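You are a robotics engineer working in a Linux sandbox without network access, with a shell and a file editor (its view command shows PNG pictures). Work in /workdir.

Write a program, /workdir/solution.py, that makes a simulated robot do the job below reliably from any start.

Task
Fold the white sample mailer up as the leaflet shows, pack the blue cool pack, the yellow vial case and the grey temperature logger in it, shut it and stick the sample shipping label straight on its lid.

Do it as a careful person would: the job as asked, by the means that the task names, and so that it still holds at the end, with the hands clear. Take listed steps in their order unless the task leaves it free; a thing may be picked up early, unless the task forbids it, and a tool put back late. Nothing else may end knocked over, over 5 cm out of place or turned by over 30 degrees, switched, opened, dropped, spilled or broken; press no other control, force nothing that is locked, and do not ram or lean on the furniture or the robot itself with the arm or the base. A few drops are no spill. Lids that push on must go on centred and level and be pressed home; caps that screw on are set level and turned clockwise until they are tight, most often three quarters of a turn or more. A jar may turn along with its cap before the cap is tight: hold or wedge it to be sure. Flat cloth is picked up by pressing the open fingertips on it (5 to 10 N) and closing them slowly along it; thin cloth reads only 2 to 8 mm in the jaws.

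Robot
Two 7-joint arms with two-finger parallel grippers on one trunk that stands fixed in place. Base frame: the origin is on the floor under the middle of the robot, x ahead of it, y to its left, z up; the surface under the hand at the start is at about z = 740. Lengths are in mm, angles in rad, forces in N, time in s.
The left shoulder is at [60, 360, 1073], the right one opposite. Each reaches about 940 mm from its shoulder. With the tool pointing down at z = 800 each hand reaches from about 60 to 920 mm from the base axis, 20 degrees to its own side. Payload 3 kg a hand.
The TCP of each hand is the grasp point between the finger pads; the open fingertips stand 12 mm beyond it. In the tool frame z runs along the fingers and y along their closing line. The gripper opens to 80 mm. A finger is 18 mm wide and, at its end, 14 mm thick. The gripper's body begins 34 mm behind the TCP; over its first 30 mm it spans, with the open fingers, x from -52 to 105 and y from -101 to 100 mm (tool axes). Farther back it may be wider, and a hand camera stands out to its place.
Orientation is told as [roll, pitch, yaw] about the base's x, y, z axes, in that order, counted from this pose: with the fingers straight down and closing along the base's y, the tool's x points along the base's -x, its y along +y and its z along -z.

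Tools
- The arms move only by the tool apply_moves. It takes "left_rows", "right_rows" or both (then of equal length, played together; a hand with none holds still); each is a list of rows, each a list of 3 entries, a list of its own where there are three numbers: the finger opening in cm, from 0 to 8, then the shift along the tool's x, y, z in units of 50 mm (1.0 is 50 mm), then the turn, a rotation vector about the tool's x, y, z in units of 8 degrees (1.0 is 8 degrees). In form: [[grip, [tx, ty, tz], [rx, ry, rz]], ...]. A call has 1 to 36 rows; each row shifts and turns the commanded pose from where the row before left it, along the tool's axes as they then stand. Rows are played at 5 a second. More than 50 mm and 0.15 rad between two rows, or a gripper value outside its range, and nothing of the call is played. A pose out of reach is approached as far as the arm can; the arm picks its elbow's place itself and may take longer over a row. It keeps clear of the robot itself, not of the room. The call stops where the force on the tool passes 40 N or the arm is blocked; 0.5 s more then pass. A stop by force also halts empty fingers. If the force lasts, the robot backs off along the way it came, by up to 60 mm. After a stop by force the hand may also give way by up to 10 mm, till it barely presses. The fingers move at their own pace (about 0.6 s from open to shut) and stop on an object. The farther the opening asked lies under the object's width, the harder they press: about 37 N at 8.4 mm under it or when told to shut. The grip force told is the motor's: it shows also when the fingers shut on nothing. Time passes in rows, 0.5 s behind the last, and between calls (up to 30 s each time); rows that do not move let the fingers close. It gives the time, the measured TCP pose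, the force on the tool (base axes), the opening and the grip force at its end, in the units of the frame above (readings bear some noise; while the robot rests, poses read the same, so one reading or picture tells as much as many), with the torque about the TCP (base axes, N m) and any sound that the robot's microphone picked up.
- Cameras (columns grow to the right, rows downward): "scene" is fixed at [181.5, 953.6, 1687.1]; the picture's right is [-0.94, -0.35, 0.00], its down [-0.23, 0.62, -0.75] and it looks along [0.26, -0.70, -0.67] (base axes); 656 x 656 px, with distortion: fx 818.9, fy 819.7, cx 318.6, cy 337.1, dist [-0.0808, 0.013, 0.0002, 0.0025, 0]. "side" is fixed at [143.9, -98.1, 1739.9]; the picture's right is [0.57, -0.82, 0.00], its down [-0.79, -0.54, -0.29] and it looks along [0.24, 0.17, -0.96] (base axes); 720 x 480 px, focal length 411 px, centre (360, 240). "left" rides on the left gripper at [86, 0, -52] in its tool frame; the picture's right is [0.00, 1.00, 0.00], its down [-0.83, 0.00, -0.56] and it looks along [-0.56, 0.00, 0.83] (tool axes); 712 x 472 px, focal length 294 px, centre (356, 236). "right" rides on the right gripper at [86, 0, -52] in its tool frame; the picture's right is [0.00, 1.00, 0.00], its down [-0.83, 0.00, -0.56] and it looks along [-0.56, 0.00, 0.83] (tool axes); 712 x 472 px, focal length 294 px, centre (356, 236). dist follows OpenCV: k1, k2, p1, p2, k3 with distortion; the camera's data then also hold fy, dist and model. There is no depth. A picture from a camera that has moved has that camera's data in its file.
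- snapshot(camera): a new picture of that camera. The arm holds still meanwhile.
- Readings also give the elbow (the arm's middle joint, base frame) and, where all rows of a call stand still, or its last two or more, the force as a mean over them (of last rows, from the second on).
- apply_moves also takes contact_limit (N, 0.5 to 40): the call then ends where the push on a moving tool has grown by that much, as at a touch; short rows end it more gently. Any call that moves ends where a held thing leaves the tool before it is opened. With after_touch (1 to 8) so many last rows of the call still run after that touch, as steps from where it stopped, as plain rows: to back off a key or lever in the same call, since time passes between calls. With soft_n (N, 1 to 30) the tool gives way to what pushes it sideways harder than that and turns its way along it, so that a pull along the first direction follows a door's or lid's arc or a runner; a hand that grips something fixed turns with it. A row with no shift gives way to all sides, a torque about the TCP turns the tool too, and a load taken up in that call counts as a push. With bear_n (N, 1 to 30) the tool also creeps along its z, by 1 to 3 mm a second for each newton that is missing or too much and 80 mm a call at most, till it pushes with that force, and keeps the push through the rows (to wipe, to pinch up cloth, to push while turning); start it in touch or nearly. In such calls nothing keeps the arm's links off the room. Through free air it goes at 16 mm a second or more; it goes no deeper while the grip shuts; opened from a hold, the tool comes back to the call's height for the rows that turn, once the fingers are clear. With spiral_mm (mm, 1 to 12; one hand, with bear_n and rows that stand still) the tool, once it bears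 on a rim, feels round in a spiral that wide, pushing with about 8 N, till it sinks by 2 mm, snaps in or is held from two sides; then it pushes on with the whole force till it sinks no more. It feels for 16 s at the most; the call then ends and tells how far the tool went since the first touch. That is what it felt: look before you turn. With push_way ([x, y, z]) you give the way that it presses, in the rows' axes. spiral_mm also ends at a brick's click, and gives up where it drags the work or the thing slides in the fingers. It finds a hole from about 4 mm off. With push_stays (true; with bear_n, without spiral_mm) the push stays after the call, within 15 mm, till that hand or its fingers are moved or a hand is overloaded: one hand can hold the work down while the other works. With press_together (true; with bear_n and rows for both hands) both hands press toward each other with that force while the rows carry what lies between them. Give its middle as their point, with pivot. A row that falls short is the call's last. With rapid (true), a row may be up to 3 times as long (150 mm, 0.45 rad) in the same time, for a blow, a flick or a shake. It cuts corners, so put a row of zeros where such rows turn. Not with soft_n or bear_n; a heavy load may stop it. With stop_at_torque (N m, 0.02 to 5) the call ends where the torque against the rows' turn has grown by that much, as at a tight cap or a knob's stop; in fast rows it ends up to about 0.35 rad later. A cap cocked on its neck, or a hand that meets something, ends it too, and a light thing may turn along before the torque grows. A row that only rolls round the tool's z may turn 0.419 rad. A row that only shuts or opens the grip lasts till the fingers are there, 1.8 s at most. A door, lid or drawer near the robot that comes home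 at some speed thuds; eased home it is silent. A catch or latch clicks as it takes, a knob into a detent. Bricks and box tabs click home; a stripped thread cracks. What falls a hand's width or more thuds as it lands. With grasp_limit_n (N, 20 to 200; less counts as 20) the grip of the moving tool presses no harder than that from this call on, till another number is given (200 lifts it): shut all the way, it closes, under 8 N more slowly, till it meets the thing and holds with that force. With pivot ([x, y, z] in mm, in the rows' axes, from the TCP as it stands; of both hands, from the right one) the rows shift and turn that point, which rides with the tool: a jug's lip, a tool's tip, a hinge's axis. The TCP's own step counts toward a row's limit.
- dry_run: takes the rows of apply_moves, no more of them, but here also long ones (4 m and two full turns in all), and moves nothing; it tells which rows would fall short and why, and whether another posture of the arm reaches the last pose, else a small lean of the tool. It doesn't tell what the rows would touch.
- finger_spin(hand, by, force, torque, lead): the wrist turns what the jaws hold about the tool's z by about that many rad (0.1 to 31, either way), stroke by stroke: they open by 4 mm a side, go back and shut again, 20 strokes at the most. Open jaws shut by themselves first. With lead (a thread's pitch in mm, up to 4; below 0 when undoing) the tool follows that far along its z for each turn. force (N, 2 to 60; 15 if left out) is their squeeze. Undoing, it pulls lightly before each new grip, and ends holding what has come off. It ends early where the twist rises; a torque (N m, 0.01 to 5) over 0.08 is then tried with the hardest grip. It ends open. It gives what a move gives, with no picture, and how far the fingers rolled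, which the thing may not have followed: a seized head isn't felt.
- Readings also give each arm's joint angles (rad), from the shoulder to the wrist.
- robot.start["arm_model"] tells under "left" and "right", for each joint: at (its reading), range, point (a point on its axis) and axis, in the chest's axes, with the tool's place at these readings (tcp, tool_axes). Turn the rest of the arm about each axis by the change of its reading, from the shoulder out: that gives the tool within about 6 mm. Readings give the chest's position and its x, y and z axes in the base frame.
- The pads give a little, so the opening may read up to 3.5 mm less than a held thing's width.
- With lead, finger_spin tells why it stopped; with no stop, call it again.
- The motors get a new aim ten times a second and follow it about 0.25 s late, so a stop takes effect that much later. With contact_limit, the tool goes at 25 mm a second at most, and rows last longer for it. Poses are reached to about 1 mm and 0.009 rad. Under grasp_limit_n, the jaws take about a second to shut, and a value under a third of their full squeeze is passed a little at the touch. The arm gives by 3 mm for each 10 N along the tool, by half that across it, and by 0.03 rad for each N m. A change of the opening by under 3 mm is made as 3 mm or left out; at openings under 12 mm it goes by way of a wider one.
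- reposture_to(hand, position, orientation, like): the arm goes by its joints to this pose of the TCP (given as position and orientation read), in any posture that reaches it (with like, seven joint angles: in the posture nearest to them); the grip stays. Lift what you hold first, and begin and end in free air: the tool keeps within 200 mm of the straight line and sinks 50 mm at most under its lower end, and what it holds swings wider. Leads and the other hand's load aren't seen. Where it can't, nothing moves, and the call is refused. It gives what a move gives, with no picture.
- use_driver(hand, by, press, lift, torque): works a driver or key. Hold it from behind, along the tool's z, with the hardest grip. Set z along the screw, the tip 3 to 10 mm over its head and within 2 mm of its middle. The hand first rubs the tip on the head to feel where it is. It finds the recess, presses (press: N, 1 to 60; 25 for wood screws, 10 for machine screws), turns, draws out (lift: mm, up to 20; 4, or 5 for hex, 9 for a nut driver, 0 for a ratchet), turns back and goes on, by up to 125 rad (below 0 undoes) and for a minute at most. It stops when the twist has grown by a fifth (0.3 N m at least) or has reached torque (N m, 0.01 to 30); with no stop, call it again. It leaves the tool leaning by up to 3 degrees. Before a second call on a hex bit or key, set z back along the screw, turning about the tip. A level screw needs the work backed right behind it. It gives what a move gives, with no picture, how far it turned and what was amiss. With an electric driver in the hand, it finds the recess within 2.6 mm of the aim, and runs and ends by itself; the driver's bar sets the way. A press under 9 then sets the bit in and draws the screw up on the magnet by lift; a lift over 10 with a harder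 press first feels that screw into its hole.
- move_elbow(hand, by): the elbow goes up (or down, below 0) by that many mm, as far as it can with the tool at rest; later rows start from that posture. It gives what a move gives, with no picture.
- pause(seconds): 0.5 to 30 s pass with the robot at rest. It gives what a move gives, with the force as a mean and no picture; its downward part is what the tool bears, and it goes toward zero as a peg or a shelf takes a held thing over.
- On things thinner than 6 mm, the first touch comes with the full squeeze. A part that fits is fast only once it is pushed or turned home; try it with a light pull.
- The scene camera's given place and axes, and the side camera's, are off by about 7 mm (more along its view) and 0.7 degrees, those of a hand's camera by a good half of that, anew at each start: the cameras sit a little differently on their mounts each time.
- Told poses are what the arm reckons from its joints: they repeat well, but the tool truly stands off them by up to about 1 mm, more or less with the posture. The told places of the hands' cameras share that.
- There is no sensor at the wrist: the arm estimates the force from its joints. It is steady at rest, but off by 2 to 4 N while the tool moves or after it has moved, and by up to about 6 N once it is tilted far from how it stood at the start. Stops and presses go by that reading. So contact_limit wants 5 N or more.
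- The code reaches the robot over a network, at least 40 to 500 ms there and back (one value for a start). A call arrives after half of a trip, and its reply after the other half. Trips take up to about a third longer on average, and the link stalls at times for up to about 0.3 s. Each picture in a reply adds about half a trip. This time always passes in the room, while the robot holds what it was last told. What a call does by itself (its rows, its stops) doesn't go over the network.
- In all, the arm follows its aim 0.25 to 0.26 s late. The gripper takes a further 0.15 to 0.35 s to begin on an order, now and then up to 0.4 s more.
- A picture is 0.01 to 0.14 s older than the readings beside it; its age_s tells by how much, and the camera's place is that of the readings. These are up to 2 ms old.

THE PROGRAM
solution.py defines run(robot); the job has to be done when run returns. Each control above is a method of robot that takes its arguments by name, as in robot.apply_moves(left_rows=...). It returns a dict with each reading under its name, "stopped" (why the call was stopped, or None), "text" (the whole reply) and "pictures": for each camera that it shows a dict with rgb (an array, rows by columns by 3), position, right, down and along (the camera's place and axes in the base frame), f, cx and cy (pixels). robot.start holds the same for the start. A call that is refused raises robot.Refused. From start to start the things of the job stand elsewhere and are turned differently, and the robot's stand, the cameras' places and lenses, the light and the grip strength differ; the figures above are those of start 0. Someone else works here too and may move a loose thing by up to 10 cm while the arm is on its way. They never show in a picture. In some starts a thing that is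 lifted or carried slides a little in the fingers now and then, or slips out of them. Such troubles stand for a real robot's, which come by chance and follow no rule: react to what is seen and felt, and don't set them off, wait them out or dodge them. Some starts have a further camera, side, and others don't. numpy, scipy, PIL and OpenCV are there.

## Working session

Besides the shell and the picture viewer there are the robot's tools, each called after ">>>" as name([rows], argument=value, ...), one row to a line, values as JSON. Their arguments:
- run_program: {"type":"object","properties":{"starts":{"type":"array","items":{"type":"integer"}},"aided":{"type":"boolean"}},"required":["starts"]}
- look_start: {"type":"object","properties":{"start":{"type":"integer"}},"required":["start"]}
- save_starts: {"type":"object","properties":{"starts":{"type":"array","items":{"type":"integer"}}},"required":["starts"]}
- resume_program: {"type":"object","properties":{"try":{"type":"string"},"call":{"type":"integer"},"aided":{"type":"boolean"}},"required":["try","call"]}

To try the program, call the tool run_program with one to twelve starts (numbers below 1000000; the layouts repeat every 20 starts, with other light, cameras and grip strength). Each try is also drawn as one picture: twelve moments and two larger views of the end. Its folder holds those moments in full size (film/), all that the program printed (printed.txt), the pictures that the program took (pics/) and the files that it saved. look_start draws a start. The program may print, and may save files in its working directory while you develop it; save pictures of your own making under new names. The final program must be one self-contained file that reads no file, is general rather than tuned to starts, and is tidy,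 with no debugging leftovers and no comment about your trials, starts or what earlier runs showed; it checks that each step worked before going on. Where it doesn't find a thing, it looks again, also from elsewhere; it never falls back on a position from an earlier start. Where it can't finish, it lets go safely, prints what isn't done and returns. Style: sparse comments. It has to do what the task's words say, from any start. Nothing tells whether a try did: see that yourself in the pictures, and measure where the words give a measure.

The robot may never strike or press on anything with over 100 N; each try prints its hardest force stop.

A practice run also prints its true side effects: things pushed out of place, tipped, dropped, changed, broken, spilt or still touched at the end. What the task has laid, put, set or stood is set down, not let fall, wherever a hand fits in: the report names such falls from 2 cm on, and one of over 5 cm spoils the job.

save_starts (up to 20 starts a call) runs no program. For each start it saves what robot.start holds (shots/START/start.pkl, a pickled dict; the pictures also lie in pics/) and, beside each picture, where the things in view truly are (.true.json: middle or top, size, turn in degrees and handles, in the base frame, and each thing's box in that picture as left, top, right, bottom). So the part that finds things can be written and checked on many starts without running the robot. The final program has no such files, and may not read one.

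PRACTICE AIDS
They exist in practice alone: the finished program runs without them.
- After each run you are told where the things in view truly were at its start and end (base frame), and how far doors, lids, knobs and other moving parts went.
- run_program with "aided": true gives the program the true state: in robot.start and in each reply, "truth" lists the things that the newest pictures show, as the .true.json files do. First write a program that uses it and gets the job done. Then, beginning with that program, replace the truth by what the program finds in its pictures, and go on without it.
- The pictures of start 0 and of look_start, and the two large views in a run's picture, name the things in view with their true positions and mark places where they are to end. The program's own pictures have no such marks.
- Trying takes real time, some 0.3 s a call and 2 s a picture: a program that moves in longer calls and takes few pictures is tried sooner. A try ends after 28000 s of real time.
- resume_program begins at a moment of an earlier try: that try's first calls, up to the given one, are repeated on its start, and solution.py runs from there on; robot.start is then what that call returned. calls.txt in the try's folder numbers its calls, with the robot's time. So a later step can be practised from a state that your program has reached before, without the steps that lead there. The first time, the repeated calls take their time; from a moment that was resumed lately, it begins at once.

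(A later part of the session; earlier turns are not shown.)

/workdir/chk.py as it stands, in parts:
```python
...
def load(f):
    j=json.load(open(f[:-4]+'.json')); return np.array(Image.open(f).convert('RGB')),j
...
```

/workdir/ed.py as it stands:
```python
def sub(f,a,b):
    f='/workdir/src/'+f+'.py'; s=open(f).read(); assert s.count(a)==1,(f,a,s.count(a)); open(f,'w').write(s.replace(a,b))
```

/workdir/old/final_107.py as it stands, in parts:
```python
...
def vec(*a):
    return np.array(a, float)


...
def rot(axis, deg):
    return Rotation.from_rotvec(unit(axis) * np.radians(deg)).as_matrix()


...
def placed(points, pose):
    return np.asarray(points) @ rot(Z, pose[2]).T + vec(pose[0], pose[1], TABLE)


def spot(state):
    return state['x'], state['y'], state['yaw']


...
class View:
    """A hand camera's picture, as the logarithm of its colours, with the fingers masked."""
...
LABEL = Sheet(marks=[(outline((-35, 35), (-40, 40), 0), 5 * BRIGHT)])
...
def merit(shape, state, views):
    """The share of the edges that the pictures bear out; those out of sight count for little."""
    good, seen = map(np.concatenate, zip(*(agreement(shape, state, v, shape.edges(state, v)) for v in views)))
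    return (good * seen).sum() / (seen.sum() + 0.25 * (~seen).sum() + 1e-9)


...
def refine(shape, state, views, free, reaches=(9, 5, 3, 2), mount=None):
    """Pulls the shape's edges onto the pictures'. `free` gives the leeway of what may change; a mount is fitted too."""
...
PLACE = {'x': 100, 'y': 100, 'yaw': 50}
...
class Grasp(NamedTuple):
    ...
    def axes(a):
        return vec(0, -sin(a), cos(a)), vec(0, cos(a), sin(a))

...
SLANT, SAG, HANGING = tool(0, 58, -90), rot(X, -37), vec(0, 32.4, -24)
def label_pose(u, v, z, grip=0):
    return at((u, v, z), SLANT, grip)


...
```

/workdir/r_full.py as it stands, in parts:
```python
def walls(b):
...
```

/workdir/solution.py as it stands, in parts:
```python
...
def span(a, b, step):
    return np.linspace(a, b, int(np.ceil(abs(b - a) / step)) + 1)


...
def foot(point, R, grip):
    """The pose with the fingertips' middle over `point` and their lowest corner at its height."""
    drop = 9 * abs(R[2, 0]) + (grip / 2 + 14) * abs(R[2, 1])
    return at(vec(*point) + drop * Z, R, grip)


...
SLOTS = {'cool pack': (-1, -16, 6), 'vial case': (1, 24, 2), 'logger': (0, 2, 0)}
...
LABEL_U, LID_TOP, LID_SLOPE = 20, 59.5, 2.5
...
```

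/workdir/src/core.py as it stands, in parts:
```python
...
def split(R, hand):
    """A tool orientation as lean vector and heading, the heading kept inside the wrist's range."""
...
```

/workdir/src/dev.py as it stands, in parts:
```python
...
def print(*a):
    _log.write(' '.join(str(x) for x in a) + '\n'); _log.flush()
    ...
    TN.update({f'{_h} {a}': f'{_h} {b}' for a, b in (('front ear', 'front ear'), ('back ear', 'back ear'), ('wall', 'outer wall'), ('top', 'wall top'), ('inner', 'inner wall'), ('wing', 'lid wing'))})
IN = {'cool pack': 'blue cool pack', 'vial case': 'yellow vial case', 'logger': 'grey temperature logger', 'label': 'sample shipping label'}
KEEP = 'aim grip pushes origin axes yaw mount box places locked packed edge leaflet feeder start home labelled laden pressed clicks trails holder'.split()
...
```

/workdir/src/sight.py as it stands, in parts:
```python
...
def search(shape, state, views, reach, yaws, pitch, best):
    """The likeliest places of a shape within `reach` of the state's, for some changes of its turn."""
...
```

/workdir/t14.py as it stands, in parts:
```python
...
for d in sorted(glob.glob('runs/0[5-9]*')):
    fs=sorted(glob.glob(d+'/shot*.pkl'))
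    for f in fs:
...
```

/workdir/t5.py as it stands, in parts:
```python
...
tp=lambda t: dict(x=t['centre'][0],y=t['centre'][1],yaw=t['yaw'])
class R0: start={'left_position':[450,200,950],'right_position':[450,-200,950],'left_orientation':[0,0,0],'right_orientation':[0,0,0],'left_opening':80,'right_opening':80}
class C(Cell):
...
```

View /workdir/v/chk108_0.png

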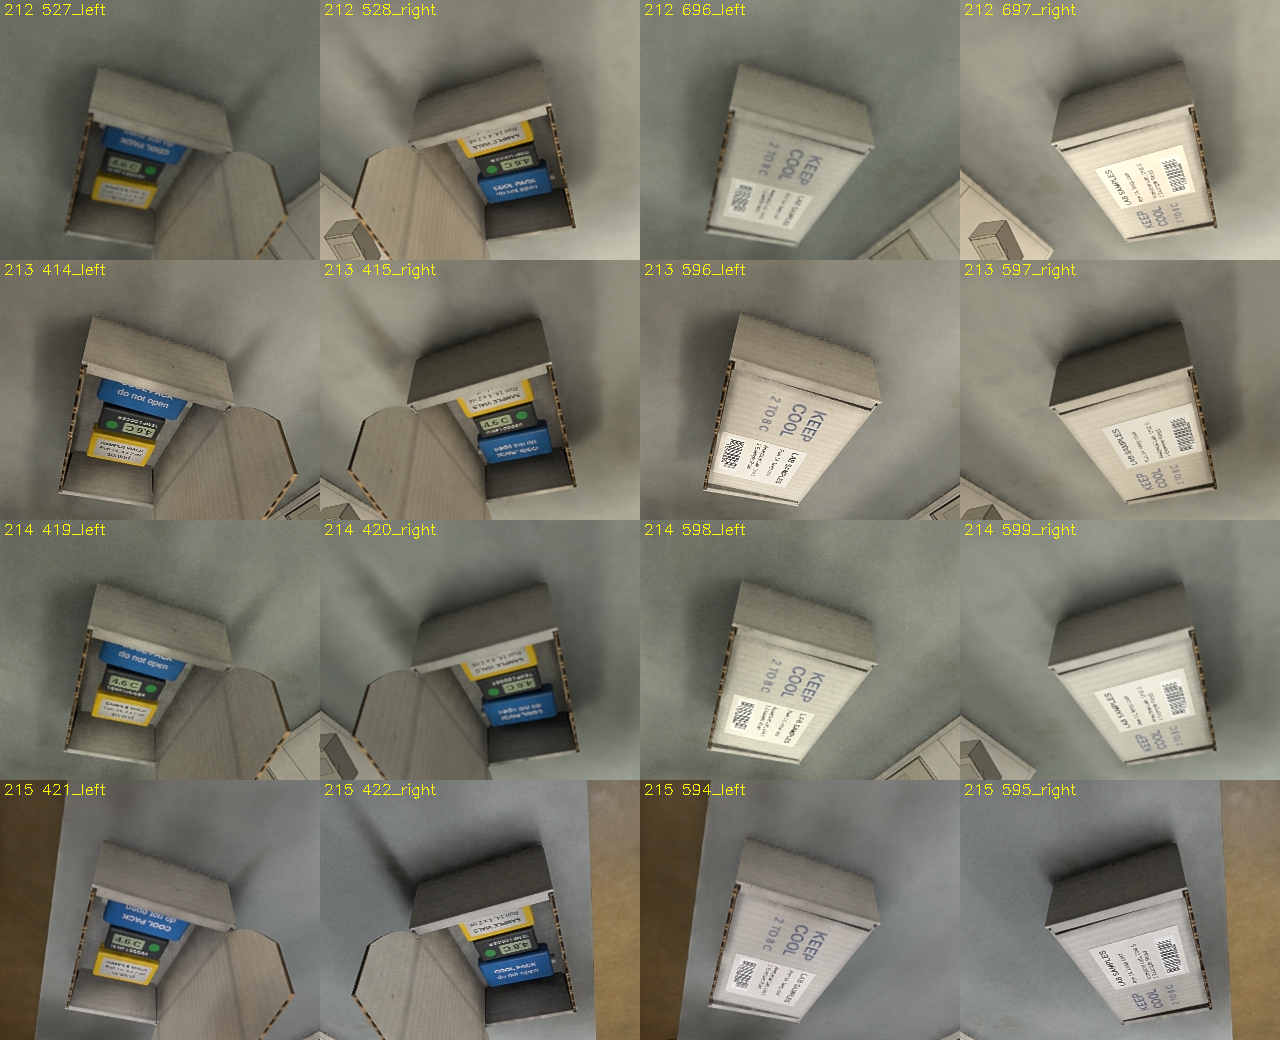

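View /workdir/v/chk108_1.png

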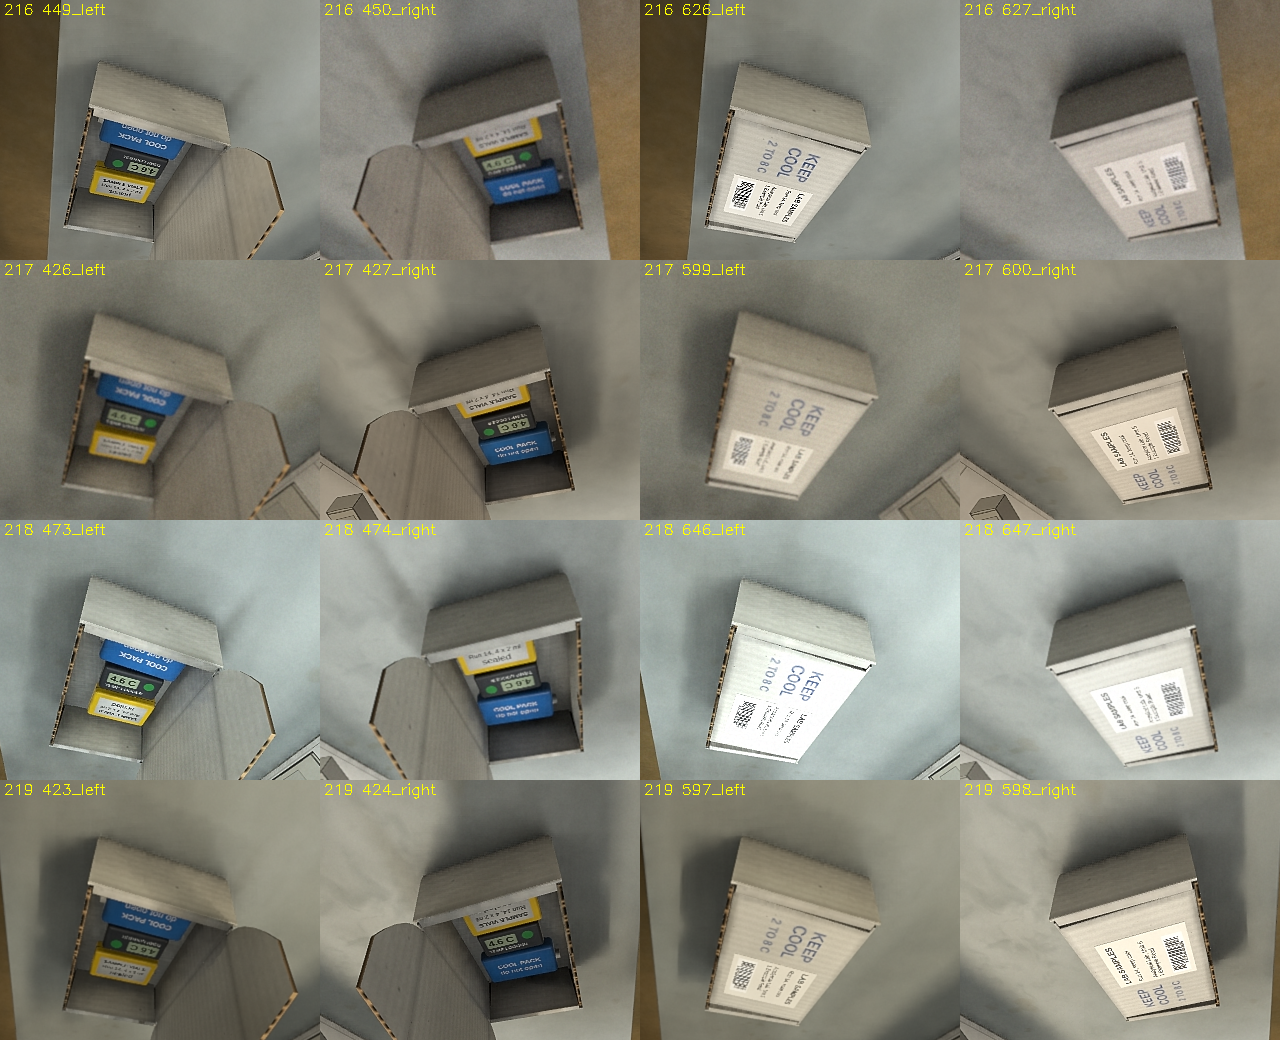

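View /workdir/v/z213.png

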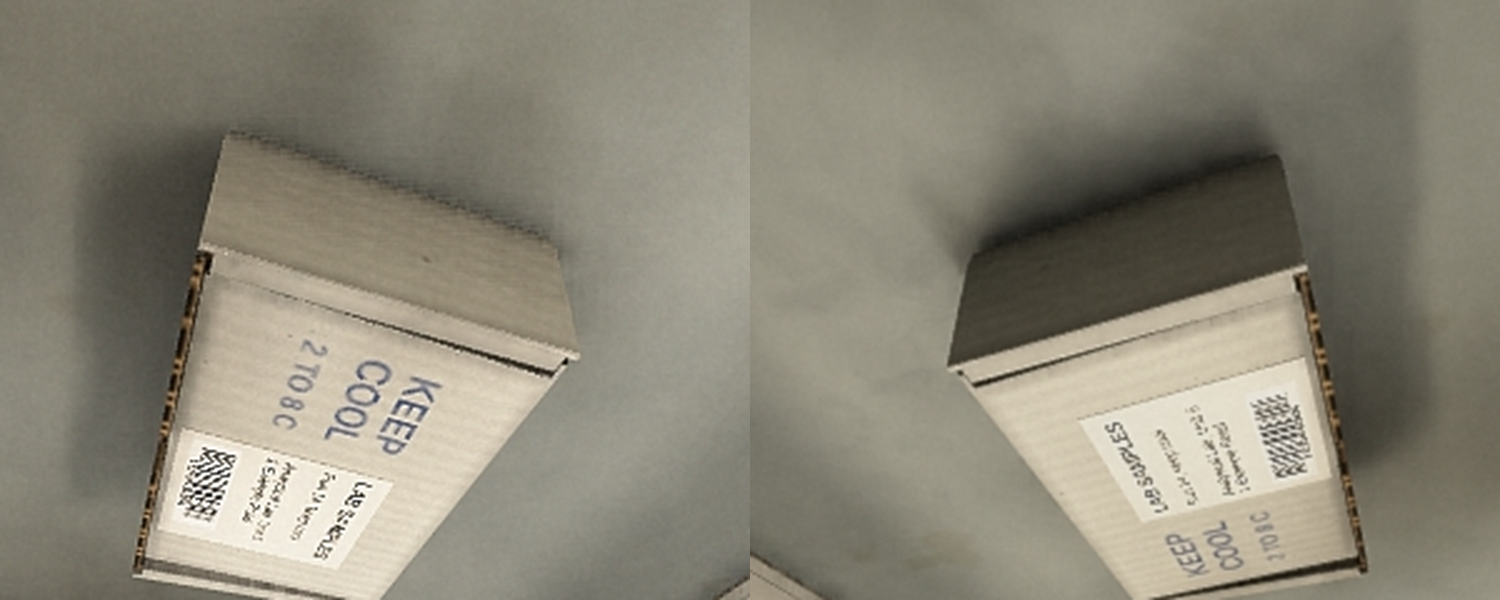

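```bash
cd /workdir && for d in runs/10[456]_start*; do l=$(grep '# after' $d/log.txt | grep -o 'label: \[[^]]*\] y[-0-9]* t[0-9.]*' | tail -1); echo "$(basename $d) $l"; done | awk 'NF>1' | cut -c1-70 | column -c 200; grep -n 'STEP 15' -A22 runs/106_start179/log.txt | cut -c1-210
```

```text
378:STEP 15 shutting the lid call 426
379-[427 t=1038 shut_lid:1481] l[-101.3   -0.6   82.7] e[-0.3 -0.6 -0.3] F[ 0 -1  1] g60 r[149.8 -60.3 272.9] e[-0.2 -0.3  0.6] F[-1  0  1] g80 | box [0.1 0.3 1. ] y-0.1 t0 bw=90 fw=90 lbe=90 lfe=90 liw=89 llw=
380-[428 t=1039 shut_lid:1482] l[-100.3   -0.1   71.6] e[ 0.7 -0.1  0.6] F[ 1 -1  1] g60 | box [0.1 0.3 1. ] y-0.1 t0 bw=90 fw=90 lbe=90 lfe=90 liw=89 llw=101 low=90 lwt=90 tf=54
381-[429 t=1042 bear:335] l[-98.6   0.7  71.1] e[2.4 0.7 0.1] F[ 1  0 17] g60 | box [0.1 0.3 1. ] y-0.1 t0 bw=90 fw=90 lbe=90 lfe=90 liw=89 llw=101 low=90 lwt=92 tf=54
382-[430 t=1044 shut_lid:1484] l[-99.8   0.7  71.1] e[-1.2  0.   0. ] F[ 1  1 16] g60 r[ -0.5  29.5 248.1] e[-0.5 -0.   0.2] F[ 1 -2  1] g80 | box [0.1 0.3 1. ] y-0.1 t0 bw=90 fw=90 lbe=90 lfe=90 liw=89 llw=101
383-[431 t=1045 shut_lid:1486] l[-99.7   0.7  71.1] e[-1.1  0.   0. ] F[ 2  2 15] g60 r[  0.6  29.9 167.6] e[ 0.6  0.4 -0.3] F[ 0 -1  1] g80 | box [0.1 0.3 1. ] y-0.1 t0 bw=90 lbe=90 lfe=90 liw=89 llw=101 low=9
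384-[432 t=1050 shut_lid:1487] l[-99.6   0.3  71.1] e[-1.  -0.4  0. ] F[ 1 -1 15] g60 r[ -0.  -61.9 127.7] e[-0.   1.2  0.4] F[0 2 3] g80 | box [0.1 0.3 1. ] y-0.1 t0 fw=90 lbe=90 lfe=90 liw=88 llw=101 low=90 l
385-[433 t=1051 shut_lid:1488] l[-98.8   0.5  71.1] e[-0.2 -0.2  0. ] F[ 1  0 16] g60 r[  0.2 -43.9 127.3] e[0.2 1.2 0. ] F[-1  0  2] g52 | box [0.1 0.3 1. ] y-0.1 t0 fw=90 lbe=90 lfe=90 liw=87 llw=101 low=90 l
386-[434 t=1053 shut_lid:1490] l[-98.9   0.4  71.1] e[-0.3 -0.3  0. ] F[ 1  0 15] g60 r[ -0.  -36.4 117.8] e[-0.  -0.1  0.7] F[-1 -3  5] g57 | box [0.1 0.3 1. ] y-0.1 t0 fw=90 lbe=90 lfe=90 liw=87 llw=101 low=9
387-[435 t=1054 shut_lid:1490] l[-98.9   0.4  71.1] e[-0.3 -0.3  0. ] F[ 1  0 15] g60 r[ -0.1 -34.9 114.2] e[-0.1  0.5  0.8] F[1 0 2] g52 | box [0.1 0.3 1. ] y-0.1 t0 fw=90 lbe=90 lfe=90 liw=87 llw=101 low=90 l
388-[436 t=1056 shut_lid:1490] l[-99.1   0.3  70.9] e[-0.5 -0.4 -0.2] F[ 1  0 17] g60 r[ -0.2 -33.8 111.1] e[-0.2 -0.2  0.9] F[ 0 -2  3] g46 | box [0.1 0.3 1. ] y-0.1 t0 fw=90 lbe=90 lfe=90 liw=86 llw=101 low=9
389-[437 t=1058 shut_lid:1490] l[-99.1   0.5  71. ] e[-0.5 -0.2 -0.1] F[ 2  0 17] g60 r[ -0.1 -29.1 105.7] e[-0.1 -0.   0.6] F[-1 -4  4] g39 | box [0.1 0.3 1. ] y-0.1 t0 fw=90 lbe=90 lfe=90 liw=86 llw=101 low=9
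390-[438 t=1059 shut_lid:1490] l[-99.2   0.5  71. ] e[-0.6 -0.2 -0.1] F[ 2  0 17] g60 r[ -0.2 -30.1  99.5] e[-0.2 -0.2  1.8] F[ 0 -4  6] g39 | box [0.1 0.3 1. ] y-0.1 t0 fw=90 lbe=90 lfe=90 liw=86 llw=101 low=9
391-[439 t=1061 shut_lid:1490] l[-99.1   0.5  71. ] e[-0.5 -0.2 -0.1] F[ 2  0 16] g60 r[ -0.4 -32.8  92.3] e[-0.4 -0.1  1. ] F[ 0 -2  4] g41 | box [0.1 0.3 1. ] y-0.1 t0 fw=90 lbe=90 lfe=90 liw=86 llw=101 low=9
392-[440 t=1062 shut_lid:1490] l[-99.1   0.6  71. ] e[-0.5 -0.1 -0.1] F[ 2  0 17] g60 r[ -0.4 -36.8  86.7] e[-0.4  0.8  0.3] F[1 1 3] g42 | box [0.1 0.3 1. ] y-0.1 t0 fw=90 lbe=90 lfe=90 liw=86 llw=101 low=90 l
393-[441 t=1064 shut_lid:1491] l[-99.2   0.7  71. ] e[-0.6  0.  -0.1] F[ 2  0 16] g60 r[ -0.1 -60.1  81.7] e[-0.1  1.2 -0.4] F[0 0 2] g70 | box [0.1 0.3 1. ] y-0.1 t0 fw=90 lbe=90 lfe=90 liw=86 llw=101 low=90 l
394-[442 t=1065 shut_lid:1493] l[-98.7   0.6  70.9] e[-0.1 -0.1 -0.2] F[ 4  1 15] g60 r[ -0.1 -65.7  81.3] e[-0.1  0.6 -0.1] F[0 1 1] g70 | box [0.1 0.3 1. ] y-0.1 t0 fw=90 lbe=90 lfe=90 liw=86 llw=101 low=90 l
395-[443 t=1066 shut_lid:1493] l[-98.8   0.3  70.9] e[-0.2 -0.4 -0.2] F[ 4  1 15] g60 r[ -0.1 -67.5  79.1] e[-0.1  2.   2.7] F[1 0 8] g70 | box [0.1 0.3 1. ] y-0.1 t0 fw=90 lbe=90 lfe=90 liw=86 llw=101 low=90 l
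396-[444 t=1068 shut_lid:1493] l[-98.8   0.2  71. ] e[-0.2 -0.5 -0.1] F[ 3  1 15] g60 r[ -0.7 -68.   77.2] e[-0.7  4.1 10.2] F[ 7  3 24] g71 | box [0.1 0.3 1. ] y-0.1 t0 fw=90 lbe=90 lfe=90 liw=86 llw=102 low=9
397-[445 t=1069 shut_lid:1493] l[-98.8   0.2  70.9] e[-0.2 -0.5 -0.2] F[ 3  2 15] g60 r[ -0.7 -68.3  76.5] e[-0.7  5.8 12.7] F[ 7  5 30] g71 | box [0.1 0.3 1. ] y-0.1 t0 fw=90 lbe=90 lfe=90 liw=86 llw=103 low=9
398-[446 t=1071 shut_lid:1494] l[-98.8   0.2  70.9] e[-0.2 -0.5 -0.2] F[ 3  1 15] g60 r[ -1.  -68.8  75.5] e[-1.   7.3 15.5] F[ 7 10 33] g72 | box [0.1 0.3 1. ] y-0.1 t0 fw=90 lbe=90 lfe=90 liw=86 llw=104 low=9
399-  ! 447 stopped (right hand): the force on the tool passed its limit at 40 N 
400-[447 t=1076 dwell:247] | box [ 0.1 -0.7  1. ] y-0.1 t0 fw=89 lbe=90 lfe=90 liw=86 llw=101 low=90 lwt=93 l=91 rfe=90 tf=88bash: column: command not found
```

```bash
cd /workdir && python3 - <<'E'
import glob,os,re,cv2,numpy as np
from PIL import Image
rows=[]
for d in ['runs/108_start213','runs/107_start202','runs/108_start214']:
    fs=sorted([f for f in glob.glob(d+'/pics/*.png') if re.search(r'\d+_(left|right)\.png',f)],key=lambda f:int(os.path.basename(f).split('_')[0]))
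    r=[]
    for f in fs[-8:-4]:
        im=np.array(Image.open(f).convert('RGB'))[20:330,176:536].copy(); cv2.putText(im,d[-3:]+' '+os.path.basename(f),(3,14),0,.5,(255,255,0),1); r.append(im)
    rows.append(np.hstack(r))
Image.fromarray(np.vstack(rows)).save('v/lab.png')
E
```

```text
(no output)
```

View /workdir/v/lab.png

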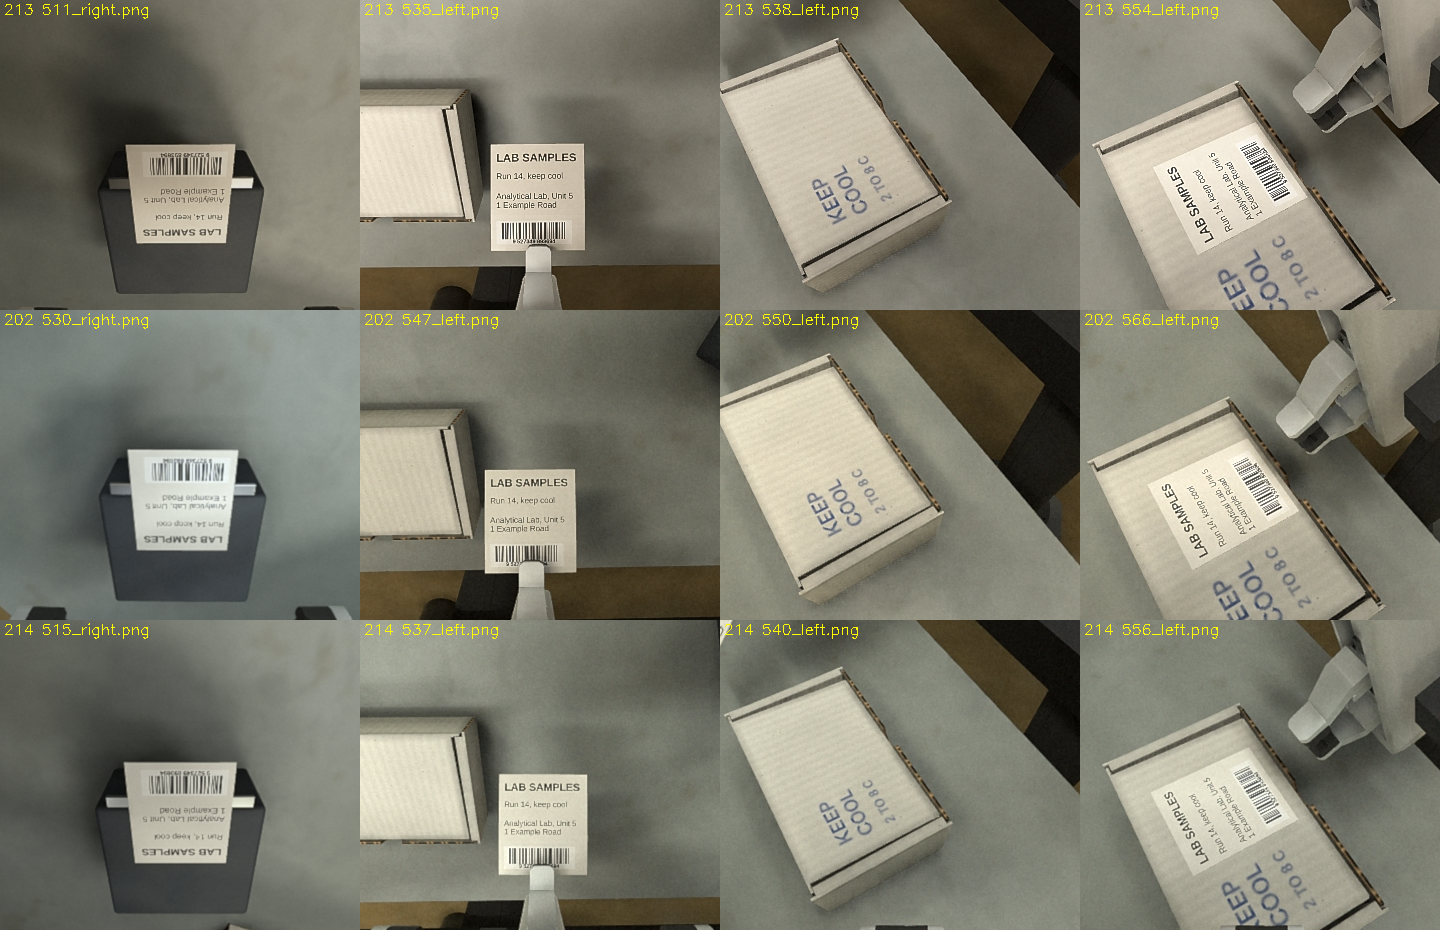

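```bash
cd /workdir && cat > st.py <<'E'
import glob,re,sys
for d in sorted(glob.glob('runs/10[456]_start*')):
    try: L=open(d+'/log.txt').read()
    except: continue
    if 'DONE' not in L: continue
    A=[l for l in L.split('\n') if '# after' in l]
    def g(l,n):
        m=re.search(n+r': \[([^]]*)\] y([-0-9]+)',l); 
        if not m: return None
        v=[float(x) for x in m[1].split()]; return v[0],v[1],(float(m[2])+45)%90-45
    seg=L[L.index('STEP 15'):L.index('STEP 16')]
    Fz=max(int(m.split()[-1]) for m in re.findall(r' r\[[^]]*\] e\[[^]]*\] F\[([^]]*)\]',seg))
    p=A[-3]; e=A[-1]
    f=lambda t:'%5.1f,%4.1f,%2.0f'%t
    print(d[5:].replace('_start','/'),'cp',f(g(p,'cool pack')),'vc',f(g(p,'vial case')),'lg',f(g(p,'logger')),'| end cp %5.1f'%g(e,'cool pack')[0],'F',Fz,'| lab',f(g(e,'label')))
E
python3 st.py
```

```text
104/140 cp -45.7, 0.4,-2 vc  46.3, 0.2, 0 lg   1.3,-1.2,-1 | end cp -46.2 F 7 | lab  20.8,-3.7, 0
104/141 cp -42.8, 3.4,-1 vc  48.2,-0.3, 0 lg   1.1,-0.4, 0 | end cp -42.8 F 7 | lab  20.2,-3.5, 0
104/142 cp -44.3, 4.9,-2 vc  46.7,-0.0, 2 lg   1.6,-1.5,-1 | end cp -44.3 F 10 | lab  19.5,-3.2, 1
104/143 cp -45.5,-2.1,-1 vc  49.5, 0.0, 1 lg   2.5,-1.6, 1 | end cp -45.6 F 7 | lab  19.4,-4.2, 0
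104/151 cp -44.9, 4.4,-2 vc  46.0,-0.6, 0 lg   2.0,-0.1, 0 | end cp -45.1 F 2 | lab  20.0,-3.0,-1
104/153 cp -44.1, 3.9,-1 vc  45.8, 0.7, 1 lg   2.8,-0.2, 1 | end cp -45.7 F 4 | lab  20.2,-1.8, 0
104/156 cp -44.3,-2.0,-2 vc  47.7,-1.5, 0 lg   1.6, 0.8, 0 | end cp -43.5 F 6 | lab  20.6,-5.7, 0
105/123 cp -44.5, 0.0,-1 vc  46.5,-0.8, 2 lg   1.5,-0.9, 0 | end cp -46.6 F 5 | lab  19.4,-2.1, 0
105/126 cp -42.3,-3.7,-1 vc  46.8,-0.9, 0 lg   3.8,-1.3,-1 | end cp -43.3 F 7 | lab  19.7,-2.6, 1
105/131 cp -44.0, 3.1,-2 vc  46.0, 0.5, 1 lg   3.0, 0.8, 0 | end cp -46.7 F 7 | lab  20.2,-2.7, 0
105/146 cp -44.5,-1.2,-1 vc  46.7,-1.7, 2 lg   2.7,-0.6, 0 | end cp -45.6 F 7 | lab  22.5,-1.6, 0
105/149 cp -45.0,-0.8,-2 vc  50.0, 1.2, 1 lg   2.0, 1.2, 0 | end cp -45.7 F 9 | lab  18.3,-9.1, 0
105/158 cp -45.9,-1.4,-1 vc  47.2, 0.3, 1 lg   1.1,-0.6, 0 | end cp -40.2 F 31 | lab  19.0,-1.1,-1
105/159 cp -43.2,-1.7,-1 vc  45.8,-0.6, 0 lg   3.7, 3.4,-2 | end cp -43.3 F 4 | lab  18.7,-1.9, 1
105/164 cp -43.1, 2.5,-1 vc  46.8,-0.2, 2 lg   2.8,-3.4, 0 | end cp -45.2 F 6 | lab  19.7,-4.1, 0
105/165 cp -42.4, 4.1,-2 vc  47.6, 0.8, 0 lg   2.6,-0.1, 0 | end cp -44.2 F 5 | lab  20.8,-2.5,-1
105/167 cp -43.7,-2.7,-2 vc  48.3,-0.5, 1 lg   3.3,-0.6, 0 | end cp -42.5 F 7 | lab  20.5,-3.9, 0
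105/174 cp -43.8, 2.8,-1 vc  45.2,-1.2, 0 lg   2.2,-3.2, 1 | end cp -44.4 F 6 | lab  19.5,-2.8, 0
106/149 cp -45.4, 0.1,-1 vc  45.6, 2.5, 1 lg   1.6,-0.2, 1 | end cp -47.3 F 8 | lab  19.7,-3.5, 0
106/152 cp -45.0,-2.7,-1 vc  46.0,-0.5, 1 lg   2.0,-1.1, 1 | end cp -46.3 F 4 | lab  19.7,-3.0, 1
106/156 cp -45.1,-3.1,-1 vc  47.0,-0.1, 1 lg   0.9,-1.1, 0 | end cp -46.4 F 5 | lab  19.8,-2.1,-1
106/159 cp -42.9,-1.5,-1 vc  48.1, 2.1, 1 lg   1.1, 0.8,-1 | end cp -44.4 F 4 | lab  18.5,-1.0, 0
106/160 cp -43.9,-1.1,-1 vc  47.1, 1.0, 1 lg   2.1,-3.5, 0 | end cp -46.7 F 2 | lab  19.4,-2.1, 0
106/162 cp -42.3, 4.2,-1 vc  47.6, 0.8, 1 lg   1.7, 2.0, 1 | end cp -41.8 F 6 | lab  21.1,-2.3, 0
106/168 cp -44.2,-0.6,-2 vc  46.8,-0.9, 1 lg   1.8, 2.2, 0 | end cp -46.2 F 6 | lab  19.9,-2.4, 0
106/170 cp -44.2,-1.7,-1 vc  47.8,-0.4, 2 lg   1.8,-2.1, 0 | end cp -46.6 F 9 | lab  22.4,-1.5,-1
106/173 cp -45.8, 4.5,-2 vc  46.2, 0.8, 0 lg  -0.8,-4.4, 0 | end cp -45.6 F 6 | lab  20.4,-4.5, 0
106/175 cp -44.4,-2.2,-1 vc  46.8, 0.7, 2 lg   1.8, 0.3, 0 | end cp -46.4 F 8 | lab  20.4,-10.0,-1
106/177 cp -44.1,-1.9,-2 vc  51.9, 0.5, 1 lg   2.9, 1.3,-1 | end cp -43.0 F 3 | lab  19.0,-3.2, 0
106/179 cp -44.6,-0.7,-2 vc  48.4, 1.4, 0 lg   2.4,-0.2,-1 | end cp -31.5 F 33 | lab  20.4,-3.8, 0
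```

```bash
cd /workdir && for r in 106_start175 105_start149 106_start159 106_start160; do echo == $r; sed -n '/STEP 16/,/STEP 17/p' runs/$r/log.txt | grep -E 'inspect_label|lay_label' | grep -v -E 'refused|fly' | sed -E 's/ l\[[^]]*\] e\[[^]]*\] F\[[^]]*\] g[0-9]+//; s/ e\[[^]]*\]//; s/\| box.*LAB/LAB/; s/ (bw|fw|lbe|lfe|l|liw)=.*//; s/t=[0-9]+ //' | awk 'NR<=6 || NR==13 || NR==15' | cut -c1-140; done
```

```text
== 106_start175
[458 inspect_label:1543] LAB[160.8   2.3 116. ] y0 t37 z[ 92. 140.]
[460 lay_label:1563] LAB[160.8   2.3 116. ] y0 t37 z[ 92. 140.]
[461 lay_label:1563] LAB[160.8   2.3 116. ] y0 t37 z[ 92. 140.]
[463 lay_label:1565] r[ 18.9 -36.4 148.2] F[3 0 2] g0 LAB[ 19.6  -1.1 123. ] y0 t37 z[ 99. 147.]
[464 lay_label:1566] r[ 19.1 -40.5  84.3] F[1 0 2] g0 LAB[19.6 -0.1 72. ] y0 t14 z[60. 83.]
[465 lay_label:1567] LAB[19.6 -0.1 72. ] y0 t14 z[60. 83.]
[476 lay_label:1577] LAB[20.3 -9.1 59. ] y-1 t2 z[57. 61.]
== 105_start149
[495 inspect_label:1542] LAB[158.7   1.4 117. ] y0 t37 z[ 93. 141.]
[497 lay_label:1562] LAB[159.7   1.4 117. ] y0 t37 z[ 93. 141.]
[498 lay_label:1562] LAB[158.7   1.4 117. ] y0 t37 z[ 93. 141.]
[500 lay_label:1564] r[ 18.3 -33.7 146.8] F[-1  0  4] g0 LAB[ 18.7   0.3 122. ] y0 t37 z[ 99. 146.]
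[501 lay_label:1565] r[ 18.6 -37.6  84.1] F[0 1 5] g0 LAB[18.7  2.3 72. ] y0 t14 z[60. 83.]
[502 lay_label:1566] LAB[18.7  2.3 72. ] y0 t14 z[60. 83.]
[513 lay_label:1576] LAB[18.7 -7.7 59. ] y0 t2 z[57. 61.]
== 106_start159
[504 inspect_label:1543] LAB[161.3   3.2 117. ] y0 t37 z[ 93. 140.]
[506 lay_label:1563] LAB[161.3   3.2 117. ] y0 t37 z[ 93. 140.]
[507 lay_label:1563] LAB[161.3   3.2 117. ] y0 t37 z[ 93. 140.]
[509 lay_label:1565] r[ 18.9 -34.6 148.6] F[-2  2 -1] g0 LAB[ 20.3   1.2 124. ] y0 t37 z[100. 147.]
[510 lay_label:1566] r[ 18.2 -37.4  85.5] F[-2  0  0] g0 LAB[19.2  3.2 72. ] y0 t15 z[60. 84.]
[511 lay_label:1567] LAB[19.2  3.2 72. ] y0 t15 z[60. 84.]
[522 lay_label:1577] LAB[19.3  0.2 59. ] y0 t2 z[57. 61.]
== 106_start160
[518 inspect_label:1543] LAB[160.    1.9 118. ] y0 t37 z[ 94. 142.]
[520 lay_label:1563] LAB[160.    1.9 118. ] y0 t37 z[ 94. 142.]
[521 lay_label:1563] LAB[160.    1.9 118. ] y0 t37 z[ 95. 142.]
[523 lay_label:1565] r[ 20.4 -33.  147.3] F[ 0  1 -3] g0 LAB[ 21.    0.9 123. ] y0 t37 z[ 99. 146.]
[524 lay_label:1566] r[ 19.5 -37.   84.1] F[-1  0 -3] g0 LAB[19.9  1.9 72. ] y0 t14 z[60. 83.]
[525 lay_label:1567] LAB[19.9  1.9 72. ] y0 t14 z[60. 83.]
[536 lay_label:1577] LAB[19.  -1.1 59. ] y0 t2 z[57. 61.]
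```

```bash
cd /workdir && cat > labfit.py <<'E'
import glob,pickle,re,sys,cv2,numpy as np
exec(open('old/final_107.py').read())
np.set_printoptions(precision=1,suppress=True)
for d in sorted(glob.glob('runs/10[56]_start*')):
    L=open(d+'/log.txt').read()
    if 'DONE' not in L: continue
    end=re.findall(r'label: \[([^]]*)\]',L)[-1].split()
    for f in sorted(glob.glob(d+'/shot*.pkl'))[::-1][:10]:
        s=pickle.load(open(f,'rb'))
        if 'inspect_label' in s['stack']: break
    else: continue
    pic={**s['pic']['left'],'rgb':cv2.imdecode(s['pic']['left']['rgb'],1)}
    v=View(pic,'left',s['read']['left_opening'],s['mount']); box=s['box']; axes=rot(Z,box['yaw'])
    shown=label_pose(160,-22,135); plane=(placed(shown[0]+HANGING,spot(box)),axes@SAG)
    found=[refine(LABEL,dict(x=x,y=y,yaw=yaw,plane=plane),[v],PLACE) for x in (0,-8,8) for y in (0,-8,8) for yaw in (0,-10,10)]
    b=max(found,key=lambda st:merit(LABEL,st,[v]))
    t=s['truth']['sample shipping label']; c=(vec(*t['centre'])-plane[0])@plane[1]
    print(d[5:].replace('_start','/'),'fit',vec(b['x'],b['y'],b['yaw']),'%.2f'%merit(LABEL,b,[v]),'true',c,'tilt',t['tilt'],'end v',end[1])
E
python3 labfit.py
```

```text
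105/123 fit [-0.3  3.1  0.3] 0.93 true [-0.6  3.   0.4] tilt 37 end v -2.1
105/126 fit [1.7 2.  0.1] 0.94 true [ 1.5 -0.4  0.3] tilt 37 end v -2.6
105/131 fit [2.6 2.8 0.3] 0.94 true [2.5 2.7 0.2] tilt 37 end v -2.7
105/146 fit [-2.1 -2.3  0.3] 0.94 true [-0.6 -1.9 -0.9] tilt 37 end v -1.6
105/149 fit [0.8 1.9 0.5] 0.93 true [-0.3  1.5  0.5] tilt 37 end v -9.1
105/158 fit [-0.8  3.7  0.2] 0.93 true [-1.   3.9  1. ] tilt 37 end v -1.1
105/159 fit [ 0.8  2.1 -0.2] 0.94 true [0.2 2.  0.9] tilt 37 end v -1.9
105/164 fit [ 0.3  4.9 -0.3] 0.93 true [-0.1  3.4  0.6] tilt 37 end v -4.1
105/165 fit [-0.2  2.7 -0.1] 0.93 true [-0.8  2.5  2.5] tilt 37 end v -2.5
105/167 fit [-0.3  3.1 -0.4] 0.92 true [-0.   2.4  1.2] tilt 37 end v -3.9
105/174 fit [-1.3  4.   0.8] 0.92 true [-0.8  3.6 -0.5] tilt 37 end v -2.8
106/149 fit [0.9 1.4 0.6] 0.92 true [-0.1  0.5 -0.3] tilt 37 end v -3.5
106/152 fit [-1.2 -1.1 -0.6] 0.92 true [-1.  -1.  -0.2] tilt 37 end v -3.
106/156 fit [0.1 1.  0.3] 0.94 true [ 0.5 -0.   0.6] tilt 37 end v -2.1
106/159 fit [ 1.6  3.5 -0.7] 0.94 true [1.3 2.9 1.5] tilt 37 end v -1.
106/160 fit [-0.4  0.9 -0.1] 0.93 true [0.  1.3 1.5] tilt 37 end v -2.1
106/162 fit [ 0.7  5.4 -0.1] 0.93 true [0.8 5.3 0.8] tilt 37 end v -2.3
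106/168 fit [-2.1  1.6 -0.1] 0.95 true [-1.8  1.8  0.7] tilt 37 end v -2.4
106/170 fit [-0.8  8.4  0.2] 0.93 true [1.4 6.9 0.8] tilt 37 end v -1.5
106/173 fit [-0.9 -0.2  0.2] 0.93 true [-0.3 -0.  -0.7] tilt 37 end v -4.5
106/175 fit [1.3 3.5 0.1] 0.93 true [0.8 2.8 0.2] tilt 37 end v -10.
106/177 fit [ 1.4 11.2  0.1] 0.99 true [ 1.  10.   0.6] tilt 37 end v -3.2
106/179 fit [-2.4  0.9  0.4] 0.94 true [-2.2  0.6  1. ] tilt 37 end v -3.8
```

```bash
cd /workdir && for r in 106_start175 105_start149 106_start159; do echo == $r; sed -n '/STEP 16/,/STEP 17/p' runs/$r/log.txt | grep -A30 'lay_label:156[67]' | grep '^\[' | head -13 | sed -E 's/ e\[[^]]*\]//g; s/\| box (\[[^]]*\]).*LAB/box\1 LAB/; s/ (bw|fw|lbe|lfe|l|liw)=.*//; s/t=[0-9]+ //; s/ +/ /g' | cut -c1-170; done
```

```text
== 106_start175
[464 lay_label:1566] r[ 19.1 -40.5 84.3] F[1 0 2] g0 box[-0.3 1.6 1. ] LAB[19.6 -0.1 72. ] y0 t14 z[60. 83.]
[465 lay_label:1567] l[-39.3 29.2 93.9] F[-1 -1 0] g0 box[-0.3 1.6 1. ] LAB[19.6 -0.1 72. ] y0 t14 z[60. 83.]
[466 lay_label:1571] l[10.7 28.8 85.3] F[-1 -1 -1] g0 box[-0.3 1.6 1. ] LAB[19.6 -0.1 72. ] y0 t14 z[60. 83.]
[467 lay_label:1572] l[10.9 29.8 77. ] F[-1 -2 1] g0 box[-0.3 1.6 1. ] LAB[19.6 -0.1 72. ] y0 t14 z[60. 83.]
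[468 bear:335] l[11.2 30.1 74.8] F[ 0 -3 12] g0 box[-0.3 1.6 1. ] LAB[19.6 -0.1 71. ] y0 t18 z[59. 83.]
[469 ease:347] l[10.7 29.9 86.2] F[-1 -2 -1] g0 box[-0.3 1.6 1. ] LAB[19.6 -0.1 72. ] y0 t14 z[60. 83.]
[470 lay_label:1571] l[10.9 17.8 84.8] F[ 0 -1 0] g0 box[-0.3 1.6 1. ] LAB[19.6 -0.1 72. ] y0 t14 z[60. 83.]
[471 lay_label:1572] l[10.8 18. 76.8] F[ 0 -3 5] g0 box[-0.3 1.6 2. ] LAB[19.6 -0.1 71. ] y0 t19 z[59. 83.]
[472 bear:335] l[11.1 18.1 75.8] F[-2 -5 12] g0 box[-0.3 1.6 1. ] LAB[19.6 -0.1 71. ] y0 t19 z[59. 83.]
[473 lay_label:1574] l[11.2 18.2 75.1] F[ 0 -3 11] g0 r[ 19. -40.5 87.6] F[ 2 -1 1] g12 box[-0.3 1.6 1. ] LAB[19.5 -3.1 70. ] y-1 t15 z[59. 81.]
[474 lay_label:1575] l[11.2 18.3 74.9] F[-2 -4 12] g0 r[ 19. -77.2 91.1] F[1 1 1] g12 box[-0.3 1.6 2. ] LAB[20.3 -9.1 59. ] y-1 t2 z[57. 61.]
[475 ease:347] l[10.4 18.3 94.7] F[-1 0 0] g0 box[-1.3 1.6 1. ] LAB[20.3 -9.1 59. ] y-1 t2 z[57. 61.]
[476 lay_label:1577] l[-78.3 24.4 143.7] F[-1 0 -1] g0 box[-1.3 1.6 1. ] LAB[20.3 -9.1 59. ] y-1 t2 z[57. 61.]
== 105_start149
[502 lay_label:1566] l[-38.4 30. 93.6] F[ 2 -2 1] g0 box[-0.3 1.3 1. ] LAB[18.7 2.3 72. ] y0 t14 z[60. 83.]
[503 lay_label:1570] l[11.8 29.7 84.8] F[ 4 -3 1] g0 box[-0.3 1.3 1. ] LAB[18.7 2.3 72. ] y0 t14 z[60. 83.]
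[504 lay_label:1571] l[11.9 29.6 76.5] F[ 2 -2 4] g0 box[-0.3 1.3 1. ] LAB[18.7 2.3 72. ] y0 t14 z[60. 83.]
[505 bear:335] l[11.8 30. 75.4] F[ 3 -3 12] g0 box[-0.3 1.3 1. ] LAB[18.7 1.3 72. ] y0 t18 z[60. 83.]
[506 ease:347] l[10.6 29.7 86.9] F[ 3 -1 0] g0 box[-0.3 1.3 1. ] LAB[18.7 2.3 72. ] y0 t14 z[60. 83.]
[507 lay_label:1570] l[11.2 18.4 85.1] F[ 2 -1 0] g0 box[-0.3 1.3 1. ] LAB[18.7 2.3 72. ] y0 t14 z[60. 83.]
[508 lay_label:1571] l[11.7 18.3 77.3] F[ 2 -4 6] g0 box[-0.3 1.3 2. ] LAB[18.7 1.3 71. ] y0 t19 z[59. 83.]
[509 bear:335] l[12. 18.6 76.4] F[ 3 -3 11] g0 box[-0.3 1.3 1. ] LAB[18.7 1.3 71. ] y0 t19 z[59. 83.]
[510 lay_label:1573] l[11.8 18.7 75.9] F[ 2 -3 12] g0 r[ 19.2 -37.7 86.5] F[0 0 3] g12 box[-0.3 1.3 1. ] LAB[18.7 -1.7 70. ] y0 t17 z[59. 80.]
[511 lay_label:1574] l[11.8 18.7 75.9] F[ 2 -3 12] g0 r[ 18.4 -73.8 90.9] F[-2 -2 3] g12 box[-0.3 1.3 1. ] LAB[18.7 -7.7 59. ] y0 t2 z[57. 61.]
[512 ease:347] l[11. 18.5 96.6] F[ 2 -2 0] g0 box[-0.3 1.3 1. ] LAB[18.7 -7.7 59. ] y0 t2 z[57. 61.]
[513 lay_label:1576] l[-78.5 25. 143.8] F[ 3 -2 1] g0 box[-0.3 1.3 1. ] LAB[18.7 -7.7 59. ] y0 t2 z[57. 61.]
[515 lay_label:1579] r[199.6 -40.2 213. ] F[1 1 2] g0 box[-0.3 1.3 1. ] LAB[18.7 -7.7 59. ] y0 t2 z[57. 61.]
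== 106_start159
[510 lay_label:1566] r[ 18.2 -37.4 85.5] F[-2 0 0] g0 box[0.3 1.5 1. ] LAB[19.2 3.2 72. ] y0 t15 z[60. 84.]
[511 lay_label:1567] l[-38.8 30.8 94. ] F[-2 2 0] g0 box[0.3 1.5 1. ] LAB[19.2 3.2 72. ] y0 t15 z[60. 84.]
[512 lay_label:1571] l[11.8 30.8 85.4] F[-2 2 1] g0 box[0.3 1.5 1. ] LAB[19.2 3.2 72. ] y0 t15 z[60. 84.]
[513 lay_label:1572] l[11.3 31.2 76.9] F[-2 1 5] g0 box[0.3 1.5 1. ] LAB[19.2 3.2 72. ] y0 t16 z[60. 84.]
[514 bear:335] l[11.9 31.9 75.4] F[-3 0 12] g0 box[0.3 1.5 1. ] LAB[19.2 2.2 72. ] y0 t21 z[60. 84.]
[515 ease:347] l[10.8 31.4 87.4] F[-2 2 0] g0 box[0.3 1.5 1. ] LAB[19.2 3.2 72. ] y0 t14 z[60. 83.]
[516 lay_label:1571] l[11.7 17.8 85.6] F[-3 1 -1] g0 box[0.3 1.5 1. ] LAB[19.2 3.2 72. ] y0 t14 z[60. 83.]
[517 lay_label:1572] l[11.7 18. 77.2] F[-3 -1 4] g0 box[0.3 1.5 1. ] LAB[19.2 2.2 71. ] y0 t20 z[59. 83.]
[518 bear:335] l[11.6 18.4 76.2] F[-6 -4 13] g0 box[0.3 1.5 1. ] LAB[19.2 2.2 71. ] y0 t19 z[59. 83.]
[519 lay_label:1574] l[11.9 18.3 74.7] F[-3 -2 12] g0 r[ 18.2 -38. 88.2] F[-2 0 -1] g12 box[0.3 1.5 1. ] LAB[20.2 3.2 69. ] y0 t4 z[59. 80.]
[520 lay_label:1575] l[11.9 18.4 74.7] F[-2 -1 11] g0 r[ 18.3 -74.5 91.7] F[ 0 1 -1] g12 box[0.3 1.5 1. ] LAB[19.3 0.2 59. ] y0 t2 z[57. 61.]
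[521 ease:347] l[11.1 17.9 94.4] F[-1 1 1] g0 box[0.3 1.5 1. ] LAB[19.3 0.2 59. ] y0 t2 z[57. 61.]
[522 lay_label:1577] l[-78.3 25.6 143.1] F[-1 3 0] g0 box[0.3 1.5 1. ] LAB[19.3 0.2 59. ] y0 t2 z[57. 61.]
```

```bash
cd /workdir && cp -r src old/src_108 && python3 - <<'E'
from ed import sub
sub('pack', "SLOTS = {'cool pack': (-1, -16, 6), 'vial case': (1, 24, 2), 'logger': (0, 2, 0)}", "SLOTS = {'cool pack': (-1, -16), 'vial case': (1, 24), 'logger': (0, 3.5)}")
sub('pack', "side, u, nudge = SLOTS[name]", "side, u = SLOTS[name]")
sub('pack', "    if nudge:\n", "    if side:\n")
sub('pack', "span(width + 4, width - 2 * nudge, 3)", "span(width + 4, width - 8, 3)")
sub('pack', 'those at the sides go in tilted, so that the hand clears the walls."""', 'those at the sides go in tilted, so that the hand clears the walls, and are nudged outward."""')
sub('label', "LABEL_U, LID_TOP, LID_SLOPE = 20, 59.5, 2.5", "LABEL_U, LID_TOP, LID_SLOPE, DRAG = 20, 59.5, 2.5, 4.5")
sub('label', "corrected(label_pose(LABEL_U, v, LID_TOP + z, grip))", "corrected(label_pose(LABEL_U, v + DRAG, LID_TOP + z, grip))")
sub('label', "foot((LABEL_U + u, v, LID_TOP + z)", "foot((LABEL_U + u, v + DRAG, LID_TOP + z)")
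E
bash mkfinal.sh; diff old/final_107.py solution.py; cp solution.py old/final_109.py
```

```text
1690 lines; longest 160 triple blanks 0
1236c1236
< SLOTS = {'cool pack': (-1, -16, 6), 'vial case': (1, 24, 2), 'logger': (0, 2, 0)}
---
> SLOTS = {'cool pack': (-1, -16), 'vial case': (1, 24), 'logger': (0, 3.5)}
1382,1383c1382,1383
<     """Lays an item across the floor; those at the sides go in tilted, so that the hand clears the walls."""
<     side, u, nudge = SLOTS[name]
---
>     """Lays an item across the floor; those at the sides go in tilted, so that the hand clears the walls, and are nudged outward."""
>     side, u = SLOTS[name]
1401,1402c1401,1402
<     if nudge:
<         cell.go({hand: [gripping(cell.pose(hand), gap) for gap in span(width + 4, width - 2 * nudge, 3)]}, wait=2)
---
>     if side:
>         cell.go({hand: [gripping(cell.pose(hand), gap) for gap in span(width + 4, width - 8, 3)]}, wait=2)
1500c1500
< LABEL_U, LID_TOP, LID_SLOPE = 20, 59.5, 2.5
---
> LABEL_U, LID_TOP, LID_SLOPE, DRAG = 20, 59.5, 2.5, 4.5
1555c1555
<         return corrected(label_pose(LABEL_U, v, LID_TOP + z, grip))
---
>         return corrected(label_pose(LABEL_U, v + DRAG, LID_TOP + z, grip))
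1558c1558
<         return foot((LABEL_U + u, v, LID_TOP + z), tool(-30, 55, 150), 0)
---
>         return foot((LABEL_U + u, v + DRAG, LID_TOP + z), tool(-30, 55, 150), 0)
```

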